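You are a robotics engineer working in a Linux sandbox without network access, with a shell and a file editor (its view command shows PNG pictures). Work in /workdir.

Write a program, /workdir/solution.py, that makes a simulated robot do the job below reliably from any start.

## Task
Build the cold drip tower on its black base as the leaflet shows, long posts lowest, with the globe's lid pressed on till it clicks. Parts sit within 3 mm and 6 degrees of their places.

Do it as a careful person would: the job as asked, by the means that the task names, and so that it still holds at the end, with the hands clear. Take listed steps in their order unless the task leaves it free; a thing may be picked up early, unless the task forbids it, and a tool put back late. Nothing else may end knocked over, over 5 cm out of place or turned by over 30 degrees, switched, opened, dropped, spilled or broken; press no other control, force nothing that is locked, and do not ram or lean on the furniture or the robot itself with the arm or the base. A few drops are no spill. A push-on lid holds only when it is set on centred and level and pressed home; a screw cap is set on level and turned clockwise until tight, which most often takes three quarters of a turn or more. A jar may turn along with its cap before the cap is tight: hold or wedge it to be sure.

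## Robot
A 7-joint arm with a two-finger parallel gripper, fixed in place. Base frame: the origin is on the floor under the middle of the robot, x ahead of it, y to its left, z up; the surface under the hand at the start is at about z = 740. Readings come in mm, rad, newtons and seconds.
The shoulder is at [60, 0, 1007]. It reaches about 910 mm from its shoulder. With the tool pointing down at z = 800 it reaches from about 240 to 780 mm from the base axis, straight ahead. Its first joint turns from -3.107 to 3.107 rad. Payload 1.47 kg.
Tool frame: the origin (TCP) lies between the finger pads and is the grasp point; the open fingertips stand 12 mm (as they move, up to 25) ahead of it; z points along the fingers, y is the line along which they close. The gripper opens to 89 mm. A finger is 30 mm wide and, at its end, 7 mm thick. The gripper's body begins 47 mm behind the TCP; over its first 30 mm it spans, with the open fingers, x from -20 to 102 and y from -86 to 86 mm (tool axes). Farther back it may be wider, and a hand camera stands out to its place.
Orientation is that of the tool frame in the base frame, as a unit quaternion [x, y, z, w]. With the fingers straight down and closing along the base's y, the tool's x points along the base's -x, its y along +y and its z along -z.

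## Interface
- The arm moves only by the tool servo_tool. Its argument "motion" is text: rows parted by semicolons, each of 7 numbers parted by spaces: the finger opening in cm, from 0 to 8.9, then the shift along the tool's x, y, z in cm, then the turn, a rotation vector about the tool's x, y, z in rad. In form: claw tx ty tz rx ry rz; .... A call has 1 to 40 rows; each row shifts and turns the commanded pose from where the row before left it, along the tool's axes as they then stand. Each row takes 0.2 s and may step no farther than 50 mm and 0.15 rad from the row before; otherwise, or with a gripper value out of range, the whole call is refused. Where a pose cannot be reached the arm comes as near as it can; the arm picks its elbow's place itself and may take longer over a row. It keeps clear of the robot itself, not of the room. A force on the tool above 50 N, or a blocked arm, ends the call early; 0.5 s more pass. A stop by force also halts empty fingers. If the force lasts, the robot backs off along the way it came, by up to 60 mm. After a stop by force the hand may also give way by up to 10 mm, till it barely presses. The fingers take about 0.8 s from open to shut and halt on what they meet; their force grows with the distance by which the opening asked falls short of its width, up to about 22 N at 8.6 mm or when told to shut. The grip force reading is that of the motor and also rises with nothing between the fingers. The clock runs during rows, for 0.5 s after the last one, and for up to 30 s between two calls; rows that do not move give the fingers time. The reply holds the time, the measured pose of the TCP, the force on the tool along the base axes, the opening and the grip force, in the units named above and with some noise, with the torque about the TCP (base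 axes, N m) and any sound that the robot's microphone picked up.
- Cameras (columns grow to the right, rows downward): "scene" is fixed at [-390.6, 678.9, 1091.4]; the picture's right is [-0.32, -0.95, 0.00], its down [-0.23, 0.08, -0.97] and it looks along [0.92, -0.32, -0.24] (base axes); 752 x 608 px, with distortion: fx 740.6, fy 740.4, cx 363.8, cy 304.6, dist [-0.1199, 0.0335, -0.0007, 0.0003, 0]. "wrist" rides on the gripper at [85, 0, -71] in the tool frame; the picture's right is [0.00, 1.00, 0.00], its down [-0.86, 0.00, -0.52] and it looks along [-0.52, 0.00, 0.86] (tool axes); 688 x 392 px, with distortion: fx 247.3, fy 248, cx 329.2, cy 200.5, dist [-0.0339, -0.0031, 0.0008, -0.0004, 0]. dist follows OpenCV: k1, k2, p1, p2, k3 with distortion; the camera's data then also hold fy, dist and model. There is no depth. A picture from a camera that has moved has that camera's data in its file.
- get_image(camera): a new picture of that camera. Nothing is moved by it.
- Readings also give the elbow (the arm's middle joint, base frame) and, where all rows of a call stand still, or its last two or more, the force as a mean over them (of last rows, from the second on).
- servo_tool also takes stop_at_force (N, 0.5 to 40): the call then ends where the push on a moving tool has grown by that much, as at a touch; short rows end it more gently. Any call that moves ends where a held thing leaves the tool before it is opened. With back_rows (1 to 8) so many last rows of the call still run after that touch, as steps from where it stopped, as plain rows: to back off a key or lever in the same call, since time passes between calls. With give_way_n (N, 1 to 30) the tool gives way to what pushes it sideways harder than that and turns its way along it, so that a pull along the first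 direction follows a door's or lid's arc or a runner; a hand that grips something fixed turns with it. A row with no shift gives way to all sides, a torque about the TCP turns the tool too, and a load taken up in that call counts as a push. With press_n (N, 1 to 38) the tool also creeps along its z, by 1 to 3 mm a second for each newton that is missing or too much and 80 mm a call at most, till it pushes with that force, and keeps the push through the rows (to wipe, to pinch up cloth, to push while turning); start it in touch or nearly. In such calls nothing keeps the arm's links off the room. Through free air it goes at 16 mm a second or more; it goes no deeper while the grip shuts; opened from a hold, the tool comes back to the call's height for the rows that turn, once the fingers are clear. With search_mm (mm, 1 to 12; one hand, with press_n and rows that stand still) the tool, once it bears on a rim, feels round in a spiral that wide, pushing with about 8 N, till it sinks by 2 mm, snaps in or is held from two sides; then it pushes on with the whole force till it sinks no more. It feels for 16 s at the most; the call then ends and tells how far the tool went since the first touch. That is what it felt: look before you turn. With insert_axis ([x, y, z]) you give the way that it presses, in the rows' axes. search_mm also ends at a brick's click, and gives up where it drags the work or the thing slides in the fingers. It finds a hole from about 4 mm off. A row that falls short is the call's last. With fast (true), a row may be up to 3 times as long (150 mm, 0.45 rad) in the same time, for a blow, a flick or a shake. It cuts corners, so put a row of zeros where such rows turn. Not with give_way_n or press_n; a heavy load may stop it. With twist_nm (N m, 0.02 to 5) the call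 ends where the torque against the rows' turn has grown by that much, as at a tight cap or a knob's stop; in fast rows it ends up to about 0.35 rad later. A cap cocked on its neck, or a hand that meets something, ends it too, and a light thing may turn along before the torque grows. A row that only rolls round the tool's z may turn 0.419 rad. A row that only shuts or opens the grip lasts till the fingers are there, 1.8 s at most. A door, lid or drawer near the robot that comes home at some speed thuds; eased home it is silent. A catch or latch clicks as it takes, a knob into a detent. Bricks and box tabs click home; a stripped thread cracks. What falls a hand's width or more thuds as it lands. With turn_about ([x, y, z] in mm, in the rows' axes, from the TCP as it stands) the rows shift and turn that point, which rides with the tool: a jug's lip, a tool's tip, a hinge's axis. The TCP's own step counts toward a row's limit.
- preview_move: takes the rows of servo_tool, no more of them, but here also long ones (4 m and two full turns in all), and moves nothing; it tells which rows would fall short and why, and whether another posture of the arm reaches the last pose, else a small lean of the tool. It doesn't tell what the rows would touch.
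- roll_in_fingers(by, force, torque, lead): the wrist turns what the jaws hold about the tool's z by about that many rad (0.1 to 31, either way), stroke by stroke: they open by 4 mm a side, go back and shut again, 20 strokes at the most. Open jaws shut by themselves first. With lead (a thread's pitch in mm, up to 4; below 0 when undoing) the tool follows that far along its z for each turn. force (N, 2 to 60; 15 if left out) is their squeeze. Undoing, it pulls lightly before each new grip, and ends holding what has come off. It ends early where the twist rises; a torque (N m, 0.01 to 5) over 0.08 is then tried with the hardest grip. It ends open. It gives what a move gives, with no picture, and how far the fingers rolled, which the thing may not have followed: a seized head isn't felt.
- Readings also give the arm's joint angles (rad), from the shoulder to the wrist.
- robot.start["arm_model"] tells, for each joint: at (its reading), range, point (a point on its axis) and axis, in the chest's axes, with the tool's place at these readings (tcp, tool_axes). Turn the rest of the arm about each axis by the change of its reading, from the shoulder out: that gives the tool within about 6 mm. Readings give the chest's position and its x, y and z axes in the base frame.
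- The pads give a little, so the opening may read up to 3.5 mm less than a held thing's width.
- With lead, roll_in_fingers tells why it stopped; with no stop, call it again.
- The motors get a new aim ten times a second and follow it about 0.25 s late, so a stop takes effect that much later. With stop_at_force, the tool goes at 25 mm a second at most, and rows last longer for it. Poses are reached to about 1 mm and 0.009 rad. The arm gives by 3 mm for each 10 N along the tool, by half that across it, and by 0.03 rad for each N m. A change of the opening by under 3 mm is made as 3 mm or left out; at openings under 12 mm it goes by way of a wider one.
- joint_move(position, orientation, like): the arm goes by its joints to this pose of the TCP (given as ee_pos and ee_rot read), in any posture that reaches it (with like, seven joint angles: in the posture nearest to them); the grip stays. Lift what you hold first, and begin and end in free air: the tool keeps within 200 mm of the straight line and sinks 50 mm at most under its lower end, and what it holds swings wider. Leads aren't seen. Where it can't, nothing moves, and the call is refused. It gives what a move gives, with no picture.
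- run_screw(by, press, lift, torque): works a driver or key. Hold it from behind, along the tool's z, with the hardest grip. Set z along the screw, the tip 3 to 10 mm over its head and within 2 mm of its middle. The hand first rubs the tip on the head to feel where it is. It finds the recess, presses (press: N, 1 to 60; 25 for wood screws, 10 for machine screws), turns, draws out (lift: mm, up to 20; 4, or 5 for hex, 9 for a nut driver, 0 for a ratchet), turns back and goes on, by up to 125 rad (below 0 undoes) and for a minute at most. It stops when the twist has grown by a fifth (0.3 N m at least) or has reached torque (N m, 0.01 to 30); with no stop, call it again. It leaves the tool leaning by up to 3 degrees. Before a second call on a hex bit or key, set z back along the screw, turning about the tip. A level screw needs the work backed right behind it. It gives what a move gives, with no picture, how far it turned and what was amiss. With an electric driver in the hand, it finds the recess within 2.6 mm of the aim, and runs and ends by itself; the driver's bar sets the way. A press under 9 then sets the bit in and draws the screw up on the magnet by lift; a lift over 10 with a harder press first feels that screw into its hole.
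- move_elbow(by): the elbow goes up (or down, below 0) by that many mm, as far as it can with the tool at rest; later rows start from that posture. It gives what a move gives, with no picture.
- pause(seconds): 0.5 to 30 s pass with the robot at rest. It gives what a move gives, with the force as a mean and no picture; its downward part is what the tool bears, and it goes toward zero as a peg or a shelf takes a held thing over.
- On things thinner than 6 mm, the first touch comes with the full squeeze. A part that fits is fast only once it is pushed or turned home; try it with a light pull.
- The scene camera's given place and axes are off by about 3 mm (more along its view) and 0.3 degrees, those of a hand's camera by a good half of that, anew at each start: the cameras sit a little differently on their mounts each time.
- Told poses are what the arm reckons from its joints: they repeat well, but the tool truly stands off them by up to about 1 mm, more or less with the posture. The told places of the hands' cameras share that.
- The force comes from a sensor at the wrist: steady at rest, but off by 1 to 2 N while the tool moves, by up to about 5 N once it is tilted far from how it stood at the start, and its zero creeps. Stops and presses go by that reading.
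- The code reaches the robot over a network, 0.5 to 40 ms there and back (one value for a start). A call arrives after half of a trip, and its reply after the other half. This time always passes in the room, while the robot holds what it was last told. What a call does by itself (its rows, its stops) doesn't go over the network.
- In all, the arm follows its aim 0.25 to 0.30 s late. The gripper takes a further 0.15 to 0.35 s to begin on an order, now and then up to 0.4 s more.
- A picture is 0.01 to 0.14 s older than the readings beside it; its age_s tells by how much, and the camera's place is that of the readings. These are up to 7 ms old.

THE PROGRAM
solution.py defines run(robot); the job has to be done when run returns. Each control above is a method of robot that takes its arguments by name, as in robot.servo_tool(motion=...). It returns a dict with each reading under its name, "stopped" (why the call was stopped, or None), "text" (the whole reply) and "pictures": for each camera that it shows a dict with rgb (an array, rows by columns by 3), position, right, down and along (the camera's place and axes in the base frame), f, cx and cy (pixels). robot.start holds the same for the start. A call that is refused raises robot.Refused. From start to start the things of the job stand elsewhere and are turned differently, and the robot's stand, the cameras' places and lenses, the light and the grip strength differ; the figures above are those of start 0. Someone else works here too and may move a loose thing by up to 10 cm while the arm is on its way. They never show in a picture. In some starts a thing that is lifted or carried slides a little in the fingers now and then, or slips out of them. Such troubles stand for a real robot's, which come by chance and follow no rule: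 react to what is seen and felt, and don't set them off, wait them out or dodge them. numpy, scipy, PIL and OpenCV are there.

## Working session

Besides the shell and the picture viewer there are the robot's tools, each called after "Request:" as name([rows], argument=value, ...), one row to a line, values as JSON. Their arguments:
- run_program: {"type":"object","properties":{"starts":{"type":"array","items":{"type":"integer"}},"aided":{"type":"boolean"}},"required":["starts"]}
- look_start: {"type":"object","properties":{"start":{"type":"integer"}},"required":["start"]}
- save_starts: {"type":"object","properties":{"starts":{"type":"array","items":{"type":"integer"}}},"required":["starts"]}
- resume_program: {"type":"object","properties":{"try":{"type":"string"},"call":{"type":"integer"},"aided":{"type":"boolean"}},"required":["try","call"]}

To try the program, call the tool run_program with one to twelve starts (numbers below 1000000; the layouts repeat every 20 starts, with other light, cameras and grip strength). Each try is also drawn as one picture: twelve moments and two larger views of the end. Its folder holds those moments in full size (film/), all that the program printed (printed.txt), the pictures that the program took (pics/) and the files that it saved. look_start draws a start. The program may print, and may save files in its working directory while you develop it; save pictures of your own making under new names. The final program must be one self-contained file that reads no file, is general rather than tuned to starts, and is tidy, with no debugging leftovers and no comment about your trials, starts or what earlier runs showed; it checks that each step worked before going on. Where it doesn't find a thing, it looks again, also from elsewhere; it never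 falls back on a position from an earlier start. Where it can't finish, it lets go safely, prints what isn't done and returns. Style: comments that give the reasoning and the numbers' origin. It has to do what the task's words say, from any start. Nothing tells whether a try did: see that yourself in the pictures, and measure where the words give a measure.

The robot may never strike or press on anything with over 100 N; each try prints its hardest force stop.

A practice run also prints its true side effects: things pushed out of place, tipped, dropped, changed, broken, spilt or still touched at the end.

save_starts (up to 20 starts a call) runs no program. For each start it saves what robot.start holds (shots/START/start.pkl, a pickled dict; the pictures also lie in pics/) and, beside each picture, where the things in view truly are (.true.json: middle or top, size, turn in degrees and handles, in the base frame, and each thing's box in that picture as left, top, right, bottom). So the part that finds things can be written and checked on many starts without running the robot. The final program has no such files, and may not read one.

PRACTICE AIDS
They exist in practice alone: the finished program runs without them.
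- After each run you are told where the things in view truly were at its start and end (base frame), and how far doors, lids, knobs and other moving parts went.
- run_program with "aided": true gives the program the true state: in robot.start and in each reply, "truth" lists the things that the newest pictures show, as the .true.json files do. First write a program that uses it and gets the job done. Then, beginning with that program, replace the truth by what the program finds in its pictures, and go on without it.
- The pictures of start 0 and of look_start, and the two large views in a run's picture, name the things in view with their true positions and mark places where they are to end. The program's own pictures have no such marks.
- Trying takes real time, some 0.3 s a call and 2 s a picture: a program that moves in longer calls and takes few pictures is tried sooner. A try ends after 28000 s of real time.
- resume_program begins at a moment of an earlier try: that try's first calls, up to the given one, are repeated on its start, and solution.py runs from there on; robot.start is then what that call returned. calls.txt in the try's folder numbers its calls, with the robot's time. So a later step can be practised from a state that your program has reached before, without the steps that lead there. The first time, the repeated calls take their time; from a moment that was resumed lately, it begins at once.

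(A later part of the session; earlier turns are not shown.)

```bash
cd /workdir && cat src/60_job.py
```

```text
# -------------------------------------------------------------------------------------------- the job

# Where a part is tried when it bears on a rim, along the hand's x and y. The tightest seats leave about 0.7 mm
# a side, which a honeycomb of 1.1 mm covers. The pads fix a part along y but not along x, so x is searched farther.
HOPS = np.array(sorted((1.1 * np.array([i + j % 2 / 2, 0.866 * j, 0]) for i in range(-4, 5) for j in range(-2, 3)),
                       key=lambda hop: np.hypot(hop[0], 1.5 * hop[1]))[:23])
SEEN, SURE = 0.22, 0.42   # a part scores 0.35 to 0.8 where it is, and under 0.15 where there is nothing


class Job(Scene):
    def __init__(self, robot):
        super().__init__()
        self.arm = Arm(robot)
        self.held = None       # the thing in the hand
        self.grasp = None      # and how the hand has it
        self.leaned = False    # whether it was taken leaning or lying, so that its weight may swing it
        self.misses = 0        # how often it has failed to go in with this grasp
        self.setbacks = 0      # since the tower last grew
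        self.lost_at = None    # where a part was last known to be before it went missing
        self.strewn = False    # whether parts may lie in ways in which they were not laid out
        self.searches = 0
        self.clicked = False

    # ---- moving about

    def note_grasp(self):
        self.grasp = self.grasp._replace(tcp=(self.arm.tcp - self.held.foot) @ self.held.axes,
                                         tool=self.held.axes.T @ self.arm.tool)

    def expect(self, stopped, doing):
        """Checks that a move ran to its end and that the hand still has what it had."""
        arm, thing = self.arm, self.held
        if thing:
            thing.axes = arm.tool @ self.grasp.tool.T
            thing.foot = arm.tcp - thing.axes @ self.grasp.tcp
            # The thinnest thing that the fingers can be left with is the rod's 6 mm shaft.
            if arm.width < 2.5 or 'left the tool' in str(stopped):
                self.held, self.lost_at, self.strewn = None, np.r_[thing.foot[:2], BENCH + 20], True
                raise Trouble(f'the {thing.kind} slipped out of the fingers while {doing}')
        if stopped:
            raise Trouble(f'while {doing}: {stopped}')

    def go_round(self, polar, exact):
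        """Goes round all that is known. The empty hand also stays over the height of the loose parts, since
        someone may have moved one of them."""
        arm = self.arm
        load = (self.held.shape.skin(8) - self.grasp.tcp) @ self.grasp.tool if self.held else []
        places, tools = plan_path(arm.polar(), polar, max(arm.width, arm.opening), load, self.things(),
                                  0 if self.held else BENCH + 135)
        stopped = arm.servo(zip(places[1:], tools[1:]), rest=2)
        self.expect(stopped if exact or stopped != SHORT else None, 'on the way')

    def travel(self, tcp, tool, opening=None, exact=True):
        """Puts the arm into a good posture and takes the hand to a pose."""
        arm = self.arm
        arm.raise_elbow()
        if opening is not None and abs(opening - arm.opening) > 2:
            arm.opening = opening
        # Rolling joints that come to share an axis can creep against each other till one meets its stop at 3.1.
        # They are turned back where the upper arm stands upright, since that hardly swings the hand.
        joints, bearing = arm.reply['joint angles'], arm.polar()[1]
        if abs(joints[0]) > 2.9 or (max(abs(joints[0] - bearing), abs(joints[4]) - 0.7) > 1.5 and not self.held):
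            bearing = float(bearing - np.clip(bearing, -0.3, 0.3))
            self.go_round(np.array([460, bearing, HIGH, 0, 0, 0]), exact=False)
            if arm.tcp[2] < HIGH - 20:   # straight up it goes even with those joints at their stops
                arm.line(np.r_[arm.tcp[:2], HIGH])
            if arm.tcp[2] > HIGH - 50:
                arm.unwind(bearing)
                self.log('unwound', was=np.array(joints), joints=np.array(arm.reply['joint angles']))
        self.go_round(to_polar(tcp, tool), exact)

    def view_from(self, tcp, tool):
        """A picture from this pose, or from as near to it as the arm gets."""
        self.travel(tcp, tool, opening=89, exact=False)
        return self.arm.view()

    def look_round(self, point, distance, count):
        return [self.view_from(*pose) for pose in viewpoints(point, distance, count, 89, self.things())]

    def look_from(self, bearing, stops):
        """Pictures of the bench from high up, at stops given as distance, degrees off the bearing and lean.
        With the hand so near, the first joint may stand 1 rad past the bearing, so that is kept under 1.6."""
        height = max([1080] + [thing.foot[2] + thing.shape.height + 60 for thing in self.tower])
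        polars = [[distance, np.clip(bearing + np.radians(side), -1.6, 1.6), height, 0, lean, 0]
                  for distance, side, lean in stops]
        return [self.view_from(*from_polar(polar)) for polar in polars]

    def sweep(self, bearing):
        """A near and a far row of pictures that span the arm's share of the bench."""
        return self.look_from(bearing, [(350, side, -0.3) for side in (-30, 0, 30)]
                              + [(570, side, -0.5) for side in (38, 19, 0, -19, -36)])

    # ---- finding the parts

    def find_base(self):
        """The base's bearing from the shoulder."""
        bearing, views = np.clip(self.arm.polar()[1], -0.9, 0.9), []
        grid = bench_map(SHOULDER, 760)
        for sides in ((20, 0, -20), (-50, 50)):
            views += self.look_from(bearing, [(420, side, -0.45) for side in sides])
            found = find_parts(['base'], views, grid, find_bench(views, grid), [])
            if found and (found[0].score > SURE or len(views) > 3):
                return to_polar(found[0].foot, DOWN)[1]
        raise Trouble('the base is not to be seen')

    def survey(self):
        """Finds the bench and all that stands on it, and measures how the wrist camera sits."""
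        arm = self.arm
        self.expect(arm.line(np.r_[arm.tcp[:2], max(arm.tcp[2], 1050)]), 'rising')
        self.bearing = self.find_base()
        views = self.sweep(self.bearing)
        arm.camera.wood = np.median([view.wood for view in views], 0)
        self.grid = bench_map(SHOULDER + 480 * level(self.bearing), 680)
        self.bench = find_bench(views, self.grid)
        self.furniture = find_leaflets(views, self.grid, self.bench)
        for leaflet in self.furniture:   # its pictures of the parts are not parts
            under = (self.grid - leaflet.foot) @ turn_z(leaflet.yaw)
            self.bench &= (np.abs(under[..., 0]) > 230) | (under[..., 1] < 0)
        wood = self.bench & (round_mean(vote(views, 'wood', self.grid), 8) > 0.6)
        self.bare = np.dstack([self.grid, CELL * ndimage.distance_transform_edt(wood)])[::4, ::4].reshape(-1, 4)
        racks = find_rack(views, self.grid, self.bench)
        self.furniture += racks
        flats = find_parts(['base', 'plate', 'plate'], views, self.grid, self.bench, self.furniture)
        if not flats or flats[0].kind != 'base':
            raise Trouble('the base is not to be seen')

        # The camera's error on its mount turns with the hand while the base stays put, so views of the base
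        # with the hand twisted three ways tell the two apart.
        over = to_polar(flats[0].foot + 200 * UP, DOWN)
        twisted = [self.view_from(*from_polar([min(over[0], 620), over[1], over[2], 0, 0, twist]))
                   for twist in (1.9, 0, -1.9)]
        fit([(thing, freedom(3, 0, 0, 0.05)) for thing in flats], views + twisted, flats, (5, 3, 3),
            mount=freedom(1.2, 2.5, 0.003, 0.003))
        for rack in racks:
            fit([(rack, freedom(3, 0, 0, 0.03))], views + twisted, flats)
        self.tower, self.loose = flats[:1], flats[1:]
        self.take_stock(views, self.grid, self.bench)
        for thing in [thing for thing in self.loose if thing.score < SURE or thing.tilt > 0.1]:
            if thing in self.loose:
                self.look_again(thing.middle, thing)

    def missing(self):
        kinds = [kind for kind, _, _ in STEPS]
        for thing in self.tower + self.loose + [self.held] * bool(self.held):
            kinds.remove(thing.kind)
        return kinds

    def take_stock(self, views, grid, allowed, floor=0.0):
        """Looks in these views for all parts whose place is not known, on the bench or so high over it."""
        for thing in find_parts(self.missing(), views, grid, allowed, self.things(), self.strewn, floor):
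            thing.views, self.foreseen = views, False
            self.loose.append(thing)
            self.log('found', thing, score=thing.score, view=views[-1])
            if thing.kind in ('rod', 'long post', 'short post') and thing.tilt < 0.1 and 3 < thing.foot[2] - BENCH < 12:
                stand = Thing(thing.kind.split()[-1] + ' stand', np.r_[thing.foot[:2], BENCH])
                self.furniture = [other for other in self.furniture
                                  if other.kind != stand.kind or flat_gap(other.foot, stand.foot) > 20] + [stand]

    def gone(self, views):
        """The loose things that these views show not to be where they were."""
        things = []
        for thing in self.loose:
            marks = thing.place(thing.shape.skin(12))
            marks = marks[(marks - thing.foot) @ thing.axis >= thing.shape.bare]
            clear = [view for view in views if np.linalg.norm(view.pose()[0] - thing.middle) < 420
                     and (view.shows(marks) & ~hidden(marks, view.pose()[0], self.things(thing))).mean() > 0.75]
            if clear and likeness(thing, clear, self.things()) < 0.12:
                things.append(thing)
        return things

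    def look_again(self, point, *doubtful):
        """Takes stock anew round a point, out to twice as far as someone may have moved a thing."""
        views = self.look_round(point, 260, 4)
        self.loose = without(self.loose, *doubtful, *self.gone(views))
        if any(SHAPES[kind].stuff == 'glass' for kind in self.missing()):   # glass is told apart by comparison only
            self.loose = [thing for thing in self.loose
                          if thing.shape.stuff != 'glass' or flat_gap(thing.middle, point) > 140]
        grid = bench_map(point, 200)
        cells = np.rint((grid - self.grid[0, 0])[..., :2] / CELL).astype(int).clip(0, len(self.grid) - 1)
        self.take_stock(views, grid, self.bench[cells[..., 0], cells[..., 1]])

    def search_tower(self):
        """A dropped part may have hit the tower, fallen into its seat, or stayed on the base or a plate."""
        views = self.look_round(self.tower[-1].middle, 230, 3)
        goal = goal_on(self.tower)
        if goal.kind in self.missing() and presence(goal, views, self.things()) > (SEEN + SURE) / 2:
            self.tower.append(goal)
        for flat in [thing for thing in self.tower if thing.shape.keyed]:
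            grid = bench_map(flat.foot, 100)
            top = flat.foot[2] + flat.shape.height - BENCH
            self.take_stock(views, grid, np.linalg.norm((grid - flat.foot)[..., :2], axis=-1) < flat.shape.radius, top)
        if len(self.tower) > 1:
            self.check_tower(views)

    def search(self):
        """Looks for missing parts: where one was lost, under glass that leans on something, then all over."""
        if self.lost_at is not None:
            point, self.lost_at = self.lost_at, None
            self.look_again(point)
            return self.search_tower() if self.strewn else None
        for thing in self.loose:
            move = 0.1 < thing.tilt < 0.8 and thing.shape.stuff == 'glass' and self.move_aside(thing, AWKWARD)
            if move:
                self.lost_at = thing.middle
                return self.carry_out(*move)
        self.searches += 1
        views = self.sweep(self.bearing + 0.16 * (-1) ** self.searches)
        self.loose = without(self.loose, *self.gone(views))
        self.take_stock(views, self.grid, self.bench)

    # ---- picking up

    def pick(self, thing, stance):
        arm = self.arm
        grasp = stance.grasp._replace(tcp=(stance.tcp - thing.foot) @ thing.axes, tool=thing.axes.T @ stance.tool)
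        back = -BACK_OFF * stance.tool[:, 2]
        try:
            self.travel(stance.tcp + back, stance.tool, stance.opening)
        except Trouble:
            self.failed.append(stance)
            raise

        # A last look measures the thing from close by, and shows if someone has moved it or a neighbour.
        view = arm.view()
        if thing.tilt > 0.1:
            fit([(thing, freedom(1, 1, 0.02, 0.02))], thing.views + [view], self.things(), (3, 3))
        else:
            fit([(thing, freedom(2, 0, 0, 0.02 * (thing.kind == 'plate')))], [view], self.things(), (5, 3))
        there = presence(thing, [view], self.things())
        self.log('seen', thing, there=there, view=view)
        # One picture can mislead, so it is not asked again and again; the hand will feel if it is there.
        moved = [thing] * bool(there < SEEN and self.setbacks < 4)
        if not self.setbacks:
            moved += [other for other in without(self.gone([view]), thing) if flat_gap(other.foot, thing.foot) < 250]
        if moved:
            self.look_again(moved[0].middle, moved[0])
            raise Trouble(f'the {moved[0].kind} was not where it had been seen')

        tcp, tool = thing.place(grasp.tcp), thing.axes @ grasp.tool
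        self.expect(arm.line(tcp + 0.8 * back, tool, rest=0), 'reaching for it')
        stopped = arm.line(tcp, tool, step=8, stop_at_force=6)
        if not stopped:
            arm.trim(tcp, tool, within=0.9)
            arm.grip(0)
        if stopped or abs(arm.width - grasp.width + 1) > 3:   # the pads give by up to 3.5 mm
            felt = 'the hand met something' if stopped else f'the fingers shut to {arm.width:.0f} mm'
            self.failed.append(stance)
            self.let_go(stance.opening)
            self.look_again(thing.middle, thing)
            raise Trouble(f'{felt} at the {thing.kind}')

        # The pads have brought the thing to the middle between them, and its axis into their plane.
        across = arm.tool[:, 1]
        thing.foot += across * ((arm.tcp - thing.place(grasp.tcp)) @ across)
        if thing.kind != 'plate':
            thing.axes = turn(turn_between(thing.axis, unit(thing.axis - across * (thing.axis @ across)))) @ thing.axes
            thing.foot -= across * ((thing.foot - arm.tcp) @ across)
        self.loose.remove(thing)
        self.held, self.grasp, self.misses, self.leaned, low = thing, grasp, 0, thing.tilt > 0.1, arm.aim[0]
        self.note_grasp()
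        self.log('gripped', thing)
        self.expect(arm.line(low + HOLDS[thing.kind][3] * UP, step=10), 'lifting it')
        slid = self.check_hold(arm.view())
        if slid > 6:   # what is left of the grip cannot be trusted, so it goes back where it was
< truncated lines 265-291 >
... unit(across * across[2] - UP)
        pinch = thing.foot + thing.axis * self.grasp.height

        def moved(slide, swing):
            spin = turn(swing * across)
            return Thing(thing.kind, pinch + spin @ (thing.foot - pinch) + slide * down, spin @ thing.axes)

        def worth(slide, swing):
            # Round things behind it can mimic a swung part, so until it has missed its seat a swing needs strong proof.
            doubt = 0.006 * abs(slide) + 0.15 * abs(swing) + 0.17 * (abs(swing) > 0.06 and not self.misses)
            return (presence(moved(slide, swing), [view], self.things()) + 0.03) * (1 - doubt)

        # Only a post is long enough to slide far. Of glass too little shows between the fingers, so the touch
        # at its seat is asked first.
        slides = np.arange(-10, 46 if thing.kind.endswith('post') else 11, 2.0)
        if thing.shape.stuff == 'glass' and not self.misses:
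            slides = [0.0]
        swings = [swing for swing in np.radians(np.arange(-60, 61, 3))
                  if self.misses or (self.leaned and abs(swing) > 0.06)]
        poses = [(slide, 0.0) for slide in slides] + [(0.0, swing) for swing in swings]
        slide, swing = max(poses, key=lambda pose: worth(*pose))
        trial = moved(slide * (abs(slide) > 2), swing)
        if self.misses or swing:
            motions = [np.r_[1.5 * down, 0, 0, 0], np.r_[np.cross(across, down), 0, 0, 0],
                       0.04 * np.r_[np.cross(across, trial.middle - pinch), across]]
            fit([(trial, np.array(motions).T)], [view], self.things(), (4, 3))
        if thing.kind == 'plate':
            fit([(trial, freedom(yaw=0.02))], [view], self.things(), (4, 3))
        self.log('hold', thing, slide=slide, swing=np.degrees(swing), there=worth(slide, swing), view=view, trial=trial)
        thing.foot, thing.axes = trial.foot, trial.axes
        self.note_grasp()
        return slide

    # ---- setting down

    def measure_tower(self, views, parts):
        """Shifts the whole tower by what the views show of the topmost base or plate among these parts of it."""
        disc = [thing for thing in parts if thing.kind in ('base', 'plate')][-1]
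        trial, others = disc.copy(), self.things(disc) + [self.held] * bool(self.held)
        support = fit([(trial, freedom(2, 0, 0, 0.01))], views, others, (5, 3))[0]
        self.log('tower', disc, support=support, moved=trial.foot - disc.foot, view=views[-1], trial=trial)
        if support < 0.25:   # the base is a loose thing too, which someone may have moved
            grid = bench_map(disc.foot, 140)
            found = disc.kind == 'base' and find_parts(['base'], views, grid, np.ones(grid.shape[:2], bool), self.loose)
            if not found or found[0].score < SURE:
                return
            trial = Thing('base', found[0].foot, turn_z(disc.yaw + wrap(found[0].yaw - disc.yaw, 2 * np.pi / 3)))
        spin, pivot = trial.axes @ disc.axes.T, disc.foot
        for thing in self.tower:
            thing.foot, thing.axes = trial.foot + spin @ (thing.foot - pivot), spin @ thing.axes
        if flat_gap(trial.foot, pivot) > 10:
            raise Trouble('the base has been moved')

    def lower(self, tcp, tool, start, force=3.0):
        """Lowers the held thing by touch from so high over a pose, and gives the height at which it bears.
        The arm stops 0.3 s late and the pads slide at about 10 N, so it goes slowly where a touch is likely."""
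        arm = self.arm
        if start is not None:
            if arm.aim[0][2] < tcp[2] + start - 1:
                self.expect(arm.line(np.r_[arm.aim[0][:2], tcp[2] + start], step=5, rest=0), 'raising it')
            self.expect(arm.line(tcp + start * UP, tool, step=5), 'lining it up')
            arm.trim(tcp + start * UP, tool)
        heights = [arm.aim[0][2] - tcp[2]]
        while heights[-1] > -16:
            heights.append(heights[-1] - (4 if 20 < heights[-1] < heights[0] - 10 else 1.5))
        poses = [(np.r_[arm.aim[0][:2], tcp[2] + height], arm.aim[1]) for height in heights[1:]]
        stopped = arm.servo(poses, rest=1, stop_at_force=force)
        self.expect(None, 'setting it down')
        self.log('touch', self.held, left=arm.tcp - tcp)
        if not stopped:
            self.expect(arm.line(tcp + heights[0] * UP, step=5), 'raising it')
            raise Trouble(f'there was nothing under the {self.held.kind} where it was to stand')
        return arm.tcp[2] - tcp[2]

    def seat(self, tcp, tool, entry, rim):
        """Feels the held thing into its seat. Where it bears on the rim it hops to the next spot, since dragging
        would swing it in the fingers. It is in when it gets clearly lower than the rim. As it may have slid
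        unseen, it is also in at a spot that lets it lower than another by about the rim's height.
        The first attempt gives up early and is strict, since a second look at the part may explain the miss."""
        hops = (HOPS if self.misses else HOPS[:7]) @ turn_z(np.arctan2(tool[1, 1], tool[0, 1]) + np.pi / 2).T
        highs, start = [], entry + 5
        for hop in hops:
            highs.append(self.lower(tcp + hop, tool, start))
            start = highs[-1] + (rim + 2 if rim < 16 else 3)   # clear of a low rim even if it is in already
            if min(highs) < rim - 3 or np.ptp(highs) > max(rim - 3, 4.5):
                best = np.argmin(highs)
                high = highs[-1] if highs[-1] < highs[best] + 1.5 else self.lower(tcp + hops[best], tool, highs[-1] + 3)
                if high > 2.5:   # in, but rubbing
                    high = self.lower(tcp, tool, None, force=6)
                if high < (12 if self.misses else 4.5):
                    return
                break
        free = np.r_[self.arm.aim[0][:2], tcp[2] + max(highs) + entry + 8]
        self.expect(self.arm.line(free, step=5), 'lifting it off')
        raise Trouble(f'the {self.held.kind} did not go into its place')

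    def put(self, place):
        """Sets the held thing down at a place aside, or without one on the tower, and checks that it stays."""
        arm, thing = self.arm, self.held
        goal = place or goal_on(self.tower)
        stance = best_stance(goal, self.grasp, self.things(), placing=True)
        if stance is None:
            raise Trouble(f'there is no room for the hand to set the {thing.kind} down')
        self.travel(stance.tcp + (HOLDS[thing.kind][3] + 8) * UP, stance.tool)
        view = arm.view()
        view.centre_on_fingers(arm.tcp, arm.tool, arm.width)
        self.check_hold(view)
        if not place:
            self.measure_tower([view], self.tower)
            goal = goal_on(self.tower)

        # The pose nearest to the planned one that has the thing's axis right, and a plate's holes over the posts.
        axes = stance.tool @ self.grasp.tool.T
        axes = turn(turn_between(axes[:, 2], goal.axis)) @ axes
        if thing.kind == 'plate' and goal.tilt < 0.1:
            axes = turn_z(wrap(goal.yaw - np.arctan2(axes[1, 0], axes[0, 0]), 2 * np.pi / 3)) @ axes
        tcp, tool = goal.foot + axes @ self.grasp.tcp, axes @ self.grasp.tool
        if goal.tilt > 0.1 or goal.foot[2] < BENCH + 1:   # on the bare bench there is no seat to feel for
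            self.lower(tcp, tool, 20)
        else:
            upper = thing.kind == 'plate' and self.tower[-1].kind == 'short post'
            self.seat(tcp, tool, *SEATS['upper plate' if upper else thing.kind])
        self.let_go(stance.opening)

        if place:   # it may roll or tip when it is let go, so it is found anew
            self.set_aside.append(thing.kind)
            self.strewn = True
            self.look_again(goal.middle)
        else:
            self.tower.append(Thing(thing.kind, goal.foot, axes))
            self.check_top()

    def judge_top(self, views):
        """How well the views speak for the newest part in its seat, and the pose near there that they show
        clearly better, if there is one."""
        top = self.tower[-1]
        trial, others = top.copy(), self.things(top)
        if top.kind == 'rod':   # lying across the lid it would have its knob in much the same place
            find_shaft(trial, views, np.radians(np.arange(40, 101, 2)))
        elif top.kind in ('globe', 'cylinder') and len(views) > 1:
            trial = with_best_lean(trial, views, others)
        fit([(trial, freedom(3, 5, 0.1, 0.03))], views, others)
        seated, astray = (presence(thing, views, others) for thing in (top, trial))
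        self.log('checked', top, seated=seated, astray=astray, view=views[-1], trial=trial)
        off = np.linalg.norm(trial.middle - top.middle) + trial.tilt * top.span > 5
        return seated, trial if off and astray > max(1.3 * seated, SEEN) else None

    def check_top(self):
        """Measures how the newest part sits in its seat's play, and looks more closely if it may not be in it."""
        top, view = self.tower[-1], self.arm.view()
        faint, trial = top.shape.stuff in ('glass', 'steel'), top.copy()
        fit([(trial, freedom(0.5 if faint else 1, 0, 0, 0.01 * top.shape.keyed))], [view], self.things(top), (4, 3))
        self.tower[-1] = trial
        seated, astray = self.judge_top([view])
        if astray or seated < (0.33 if faint else 0.45):
            self.tower[-1] = top
            self.check_tower()

    def check_tower(self, views=None):
        """Looks at the tower from three sides. A newest part that is not in its seat counts as loose again."""
        top = self.tower[-1]
        views = views or self.look_round(top.middle, 230, 3)
        self.measure_tower(views, self.tower[:-1])
        seated, astray = self.judge_top(views)
        if seated > SEEN and not astray:
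            return
        self.tower.pop()
        self.strewn = True
        if astray:
            astray.views = views
            self.loose.append(astray)
        else:
            self.lost_at = np.r_[top.foot[:2], BENCH + 20]
        raise Trouble(f'the {top.kind} is not in its seat')

    def press_lid(self):
        """Presses the lid home with the shut fingertips; the pads alone would slide on it."""
        arm, lid = self.arm, self.tower[-1]
        top = lid.foot + lid.shape.height * UP
        spot = to_polar(top, DOWN)
        for lean in np.radians([0, 8, 16, 24, 32]):
            tool = from_polar([*spot[:3], 0, -lean, 0])[1]
            tcp = top - tool @ [-15 * (lean > 0), 0, fingertip(0)]   # a leaning finger touches with its corner
            if posture(tcp + 25 * UP, tool)[3] < 0.7:
                break
        self.travel(tcp + 25 * UP, tool)
        arm.grip(0)
        for force in (16, 24, 32):   # push fits take up to 30 N
            arm.line(tcp + 5 * UP, tool, step=10)
            arm.line(tcp - 14 * UP, tool, step=2, stop_at_force=force)
            self.log('press', lid, left=arm.tcp - tcp)
            arm.line(tcp + 25 * UP, tool, step=10)
            if arm.clicks:
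                lid.foot[2] -= 1
                self.clicked = True
                return
        self.check_tower()
        raise Trouble('the lid did not click')

    # ---- the whole

    def carry_out(self, thing, stance, place):
        self.log('plan', thing, cost=stance.cost, polar=to_polar(stance.tcp, stance.tool), opening=stance.opening, aside=place and place.foot)
        self.pick(thing, stance)
        self.arm.clicks = 0
        self.put(place)

    def put_aside(self):
        """Frees the hand by putting what it holds at the best place that this grasp allows."""
        for upright in (True, False) if self.misses < 4 else (False, True):   # laying it down needs no aim
            for place, _ in self.places_aside(self.held, upright):
                if best_stance(place, self.grasp, self.things(), placing=True):
                    return self.put(place)
        raise Trouble(f'there is no place to set the {self.held.kind} aside')

    def work_on(self):
        """Does the next piece of the job, from whatever state the last one has left."""
        due = STEPS[len(self.tower)][0]
        if self.held:
            # After two misses a fresh grasp is more promising than a third try, unless that has failed too.
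            self.misses += 1
            return self.put(None) if self.held.kind == due and self.misses % 2 else self.put_aside()
        if self.tower[-1].kind == 'lid' and not self.clicked:
            return self.press_lid()
        known = any(thing.kind == due for thing in self.loose)
        if self.missing() and (self.lost_at is not None or self.searches < (2 if known else 6)):
            return self.search()
        if not known:
            raise Trouble(f'no {due} is to be seen')
        thing, stance, place = self.next_move()
        if stance is None:
            # It may be hemmed in, lie otherwise than it seemed, or be something else that only looks like it.
            stroke = self.strewn and thing.score > SURE and plan_shove(thing, self.things(thing))
            if stroke:
                self.shove(thing, *stroke)
            elif self.setbacks % 3 == 2:
                self.loose.remove(thing)
            else:
                near = [other for other in self.loose if flat_gap(other.middle, thing.middle) < 120]
                self.look_again(thing.middle, *near)
            raise Trouble(f'there is no way to take the {due}')
        return self.carry_out(thing, stance, place)

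    def build(self):
        highest = 0
        while len(self.tower) < len(STEPS) and self.setbacks < 9:
            try:
                if self.tower:
                    self.work_on()
                else:
                    self.survey()
                if len(self.tower) > highest:
                    highest, self.setbacks, self.failed = len(self.tower), 0, []
            except Trouble as trouble:
                print('Setback:', trouble)
                self.setbacks += 1

    def finish(self):
        """Leaves the hand empty and well over everything."""
        arm = self.arm
        if self.held:
            try:
                self.put_aside()
            except Trouble:
                if self.held:   # whatever lies under it takes it, so that it does not fall
                    arm.line(np.r_[arm.aim[0][:2], BENCH], step=4, stop_at_force=4)
                    self.let_go(min(arm.width + 12, 89))
        self.travel(*from_polar([340, arm.polar()[1], HIGH, 0, -0.3, 0]), exact=False)

    def log(self, *args, **kwargs):
        pass


def run(robot):
    job = Job(robot)
    job.build()
    try:
        job.finish()
    except Trouble as trouble:
        print('The hand could not be drawn back:', trouble)
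    left = [kind for kind, _, _ in STEPS[max(len(job.tower), 1):]]
    if left:
        print('Not done. Not on the tower:', ', '.join(left) + ('.' if job.clicked else '. The lid has not clicked.'))
    else:
        print('The tower is built.')
```

```bash
cd /workdir && sed -n 258,296p src/60_job.py; cat src/00_head.py src/10_parts.py
```

```text
        self.loose.remove(thing)
        self.held, self.grasp, self.misses, self.leaned, low = thing, grasp, 0, thing.tilt > 0.1, arm.aim[0]
        self.note_grasp()
        self.log('gripped', thing)
        self.expect(arm.line(low + HOLDS[thing.kind][3] * UP, step=10), 'lifting it')
        slid = self.check_hold(arm.view())
        if slid > 6:   # what is left of the grip cannot be trusted, so it goes back where it was
            arm.line(low, step=2, stop_at_force=3)
            self.expect(None, 'setting it back')
            self.let_go(stance.opening)
            self.look_again(thing.middle)
            raise Trouble(f'the {thing.kind} slid {slid:.0f} mm in the fingers')

    def shove(self, thing, first, tool, last):
        """Pushes a fallen part out of a spot where the fingers do not fit round it, and finds it again."""
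        arm = self.arm
        self.log('shove', thing, first=first, stroke=last - first, polar=to_polar(first, tool))
        self.travel(first - BACK_OFF * tool[:, 2], tool, 0)
        if not arm.line(first, step=8, stop_at_force=6):
            arm.line(last, step=4, stop_at_force=6)
        self.let_go(0)
        self.look_again(thing.middle, thing)

    def let_go(self, opening):
        self.arm.grip(opening)
        self.held = None
        self.expect(self.arm.line(self.arm.aim[0] - BACK_OFF * self.arm.tool[:, 2], step=12), 'backing off')

    def check_hold(self, view):
        """Sees how far the held thing has slid down between the pads, and takes that over. The picture tells
        a swing to about a degree only, so it is asked for that only if there is reason to expect one."""
        arm, thing = self.arm, self.held
        across = arm.tool[:, 1]
        down = unit(across * across[2] - UP)
        pinch = thing.foot + thing.axis * self.grasp.height

        def moved(slide, swing):
            spin = turn(swing * across)
            return Thing(thing.kind, pinch + spin @ (thing.foot - pinch) + slide * down, spin @ thing.axes)
"""Builds the cold drip tower in the leaflet's order.

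The parts are found by their colours in the wrist camera's pictures and measured by fitting their
outlines. For each part a grasp is chosen that is in reach and clear of all else, both where the part
stands and at the tower. Each part is set down by touch and then checked by its depth and by sight.
Lengths are in mm, angles in rad and forces in N.
"""
import collections
import copy
import functools
import itertools

import cv2
import numpy as np
from scipy import ndimage, signal
from scipy.spatial.transform import Rotation

BENCH = 740.0                              # height of the bench top, from the task
SHOULDER = np.array([60.0, 0.0, 1007.0])   # from the task
UP = np.array([0.0, 0.0, 1.0])


class Trouble(Exception):
    """A step did not work out; the text says what was seen or felt."""


def unit(v):
    return v / np.maximum(np.linalg.norm(v, axis=-1, keepdims=True), 1e-9)


def turn(vector):
    return Rotation.from_rotvec(vector).as_matrix()


def turn_z(angle):
    return turn(np.multiply.outer(angle, UP))


def turn_between(a, b):
    """The shortest turn that takes direction a to direction b, as a rotation vector."""
    axis = np.cross(a, b)
    size = np.linalg.norm(axis)
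    return axis / size * np.arctan2(size, a @ b) if size > 1e-9 else np.array([np.pi * (a @ b < 0), 0, 0])


def wrap(angle, period=2 * np.pi):
    return (angle + period / 2) % period - period / 2


def ramp(x, zero, one):
    return np.clip((x - zero) / (one - zero), 0, 1)


def level(angle):
    """The level direction at this angle from the x axis."""
    return np.stack([np.cos(angle), np.sin(angle), np.zeros_like(angle, float)], -1)


def flat_gap(a, b):
    return float(np.hypot(a[0] - b[0], a[1] - b[1]))


def without(things, *gone):
    return [thing for thing in things if thing not in gone]


# ------------------------------------------------------------------------------------------ the parts

class Shape:
    """A turned solid. Its cut lists (radius, height) corners, out from the middle of the foot, up the
    outside and back in. A detail is a further (cut, stuff) that stands at each of the three post places.
    Below the height bare the solid is bare steel."""

    PAD, CELL = 80.0, 0.5

    def __init__(self, stuff, cut, detail=None, bare=0):
        self.stuff, self.bare, self.keyed = stuff, bare, detail is not None
        self.cut = np.array(cut, float)
        self.radius, self.height = self.cut.max(0)
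        self.pieces = [(self.cut[self.cut[:, 1] >= bare], stuff, np.zeros(3))]
        if bare:
            self.pieces += [(self.cut[self.cut[:, 1] <= bare], 'steel', np.zeros(3))]
        if detail:
            self.pieces += [(np.array(detail[0], float), detail[1], place) for place in POST_PLACES]
        # A table of the signed distance over radius and height serves for sight lines and for clearances.
        grid = np.stack(np.meshgrid(np.arange(0, self.radius + self.PAD, self.CELL),
                                    np.arange(-self.PAD, self.height + self.PAD, self.CELL), indexing='ij'), -1)
        distance = np.full(grid.shape[:2], np.inf)
        inside = np.zeros(grid.shape[:2], bool)
        for a, b in zip(self.cut, np.roll(self.cut, -1, 0)):
            if (a[0] == 0 and b[0] == 0) or (a == b).all():
                continue
            share = np.clip((grid - a) @ (b - a) / ((b - a) @ (b - a)), 0, 1)
            distance = np.minimum(distance, np.linalg.norm(grid - a - share[..., None] * (b - a), axis=-1))
            if a[1] != b[1]:
                crossing = a[0] + (grid[..., 1] - a[1]) * (b[0] - a[0]) / (b[1] - a[1])
                inside ^= ((a[1] > grid[..., 1]) != (b[1] > grid[..., 1])) & (crossing > grid[..., 0])
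        self.table = np.where(inside, -distance, distance).astype(np.float32)

    def distance(self, points):
        """Signed distance of points given in the shape's own axes; far ones come out as PAD or more."""
        i = np.sqrt(points[..., 0] ** 2 + points[..., 1] ** 2) / self.CELL + 0.5
        j = (points[..., 2] + self.PAD) / self.CELL + 0.5
        return self.table[np.minimum(i, self.table.shape[0] - 1).astype(int),
                          np.clip(j, 0, self.table.shape[1] - 1).astype(int)]

    def skin(self, step):
        """Points about a step apart all over the surface."""
        rings = []
        for a, b in zip(self.cut[:-1], self.cut[1:]):
            for radius, height in np.linspace(a, b, int(np.linalg.norm(b - a) / step) + 2)[:-1]:
                angles = np.linspace(0, 2 * np.pi, int(2 * np.pi * radius / step) + 1, endpoint=False)
                rings.append(radius * level(angles + height) + height * UP)
        return np.concatenate(rings)


class Block:
    """A box that stands on the middle of its foot, with 46 mm holes at these places in its top."""

    stuff = 'wood'

    def __init__(self, length, width, height, holes=()):
        self.pieces = [(np.array([(30.0, 0), (23, 0), (23, -10)]), None, place) for place in holes]
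        self.half = np.array([length, width, height]) / 2
        self.radius, self.height = np.hypot(length, width) / 2, height

    def distance(self, points):
        x, y, z = np.moveaxis(np.abs(points - self.half[2] * UP) - self.half, -1, 0)
        outside = np.sqrt(np.maximum(x, 0) ** 2 + np.maximum(y, 0) ** 2 + np.maximum(z, 0) ** 2)
        return outside + np.minimum(np.maximum(np.maximum(x, y), z), 0)

    def skin(self, step):
        return block_skin(np.stack(np.meshgrid([-1, 1], [-1, 1], [0, 2]), -1) * self.half, step)


def post_cut(body, length):
    return [(0, 0), (8.9, 0), (8.9, body), (4, body), (3.8, length - 1.5), (2.4, length), (0, length)]


# All sizes were measured on the parts of the kit. Hollows that no finger enters are left filled.
POST_PLACES = 56 * level(np.radians([0, 120, 240]))
RACK_HOLES = np.array([[-45.0, 0, 34], [45.0, 0, 34]])
SHAPES = {
    'base': Shape('black', [(0, 0), (80, 0), (80, 13.2), (77.2, 16), (0, 16)],
                  ([(4, 16), (3.8, 26.5), (2.4, 28), (0, 28)], 'brass')),
    'carafe': Shape('glass', [(0, 0), (31, 0), (33.2, 7), (33, 35.4), (21.8, 54), (21.8, 74), (0, 74)]),
    'long post': Shape('brass', post_cut(96, 119)),
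    'short post': Shape('brass', post_cut(70, 82)),
    'plate': Shape('walnut', [(22.5, 0), (70.8, 0), (71, 12), (22.5, 12), (22.5, 0)],
                   ([(8, 12), (4.5, 12), (4.5, 0)], None)),
    'cylinder': Shape('glass', [(0, 0), (3.6, 0), (3.8, 6), (21.2, 13.5), (21.3, 28), (26.8, 28), (27, 74),
                                (24.6, 74), (24.6, 31), (0, 31)]),
    'disc': Shape('steel', [(0, 0), (23, 0), (23.2, 3), (3, 3), (3, 23), (5.8, 23), (5.8, 35), (0, 35)]),
    'spreader': Shape('copper', [(0, 0), (23, 0), (23, 6), (27.5, 6), (27.9, 16), (0, 16)]),
    'globe': Shape('glass', [(0, 0), (3.8, 0), (4, 6), (20.5, 7), (21.4, 17), (27.6, 24.5), (32.5, 31.4), (35.8, 39.2),
                             (37.1, 47), (36, 57), (32.4, 67), (24.4, 76), (24.5, 96), (0, 96)]),
    'lid': Shape('walnut', [(4, 0), (21, 0), (21, 6), (25.5, 6), (25.8, 18), (4.3, 18), (4, 0)]),
    'rod': Shape('brass', [(0, 0), (1, 0), (3, 5), (3, 82), (8.8, 82), (8.8, 96), (0, 96)], bare=82),
    'rod stand': Shape('wood', [(0, 0), (16, 0), (16, 8), (9.3, 8), (9, 48), (0, 48)]),
    'post stand': Shape('wood', [(0, 0), (38, 0), (38, 10), (4, 10), (4, 22), (0, 22)]),   # its share of the board
    'rack': Block(190, 85, 34, RACK_HOLES),
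    'leaflet': Block(440, 10, 310),
}


class Thing:
    """A shape at a place: foot is the middle of its foot, and the columns of axes are its own axes."""

    def __init__(self, kind, foot, axes=None):
        self.kind, self.shape = kind, SHAPES[kind]
        self.foot = np.array(foot, float)
        self.axes = np.eye(3) if axes is None else np.array(axes, float)

    @property
    def axis(self):
        return self.axes[:, 2]

    @property
    def middle(self):
        return self.foot + self.axis * self.shape.height / 2

    @property
    def heart(self):
        """The middle of the part of it that has its colour."""
        return self.foot + self.axis * (self.shape.bare + self.shape.height) / 2

    @property
    def tilt(self):
        return float(np.arccos(np.clip(self.axis[2], -1, 1)))

    @property
    def yaw(self):
        return float(np.arctan2(self.axes[1, 0], self.axes[0, 0]))

    @property
    def span(self):
        """Radius of a ball round the middle that holds all of the thing."""
        return float(np.hypot(self.shape.radius, self.shape.height / 2))

    def place(self, points):
        return self.foot + points @ self.axes.T

    def distance(self, points):
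        return self.shape.distance((points - self.foot) @ self.axes)

    def shift(self, step):
        """Moves by step[:3] and turns about the middle by step[3:]."""
        middle = self.middle + step[:3]
        self.axes = turn(step[3:]) @ self.axes
        self.foot = middle - self.axis * self.shape.height / 2

    def copy(self, lift=0.0):
        return Thing(self.kind, self.foot + lift * UP, self.axes)


# ------------------------------------------------------------------------------------------- the hand

def fingertip(opening):
    """How far the fingertips stand ahead of the TCP; the fingers swing on links 54.7 mm long."""
    return float(np.sqrt(54.7 ** 2 - (opening / 2 - 9.5) ** 2) - 29.4)


def hand_blocks(opening):
    """The hand as blocks of 2 x 2 x 2 corners in tool axes, the two fingers' four blocks each coming first.
    Each is given by its x range and by (inner y, outer y, z) at its front and at its back."""
    half, tip = opening / 2, fingertip(opening)
    elbow_y = np.interp(opening, [0, 18, 50, 89], [51, 59, 73, 86])
    elbow_z = tip - np.interp(opening, [0, 18, 50, 89], [60, 63, 73, 78])
    finger = [(-15, 15, (half, half + 7, tip), (half, half + 7, tip - 11)),
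              (-15, 15, (half, half + 13, tip - 11), (half, half + 13, tip - 38)),
              (-17, 17, (half + 1, half + 20, tip - 38), (half + 1, half + 24, tip - 52)),
              (-17, 17, (half + 4, half + 24, tip - 45), (30, elbow_y, elbow_z))]
    finger += [(x0, x1, (-a[0], -a[1], a[2]), (-b[0], -b[1], b[2])) for x0, x1, a, b in finger]
    rest = [(-20, 20, (-elbow_y, elbow_y, min(elbow_z, -47)), (-60, 60, -100)),   # the links' roots
            (-26, 26, (-53, 53, -47), (-53, 53, -90)),                             # the body
            (-38, 38, (-53, 53, -90), (-45, 45, -175)),
            (-56, -30, (-15, 15, -78), (-15, 15, -120)),                           # its connector
            (77, 112, (-14, 14, -60), (-14, 14, -100)),                            # the camera
            (30, 100, (-14, 14, -95), (-14, 14, -150))]                            # and its bracket
    return np.array([[[[(x, end[side], end[2]) for side in (0, 1)] for end in (front, back)] for x in (x0, x1)]
                     for x0, x1, front, back in finger + rest], float)


def block_skin(corners, step):
    """Points about a step apart on the faces of one such block."""
    points = corners
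    for axis in range(3):
        low, high = np.take(points, 0, axis), np.take(points, 1, axis)
        points = np.linspace(low, high, int(np.linalg.norm(high - low, axis=-1).max() / step) + 2, axis=axis)
    outer = np.ones(points.shape[:3], bool)
    outer[1:-1, 1:-1, 1:-1] = False
    return points[outer]
```

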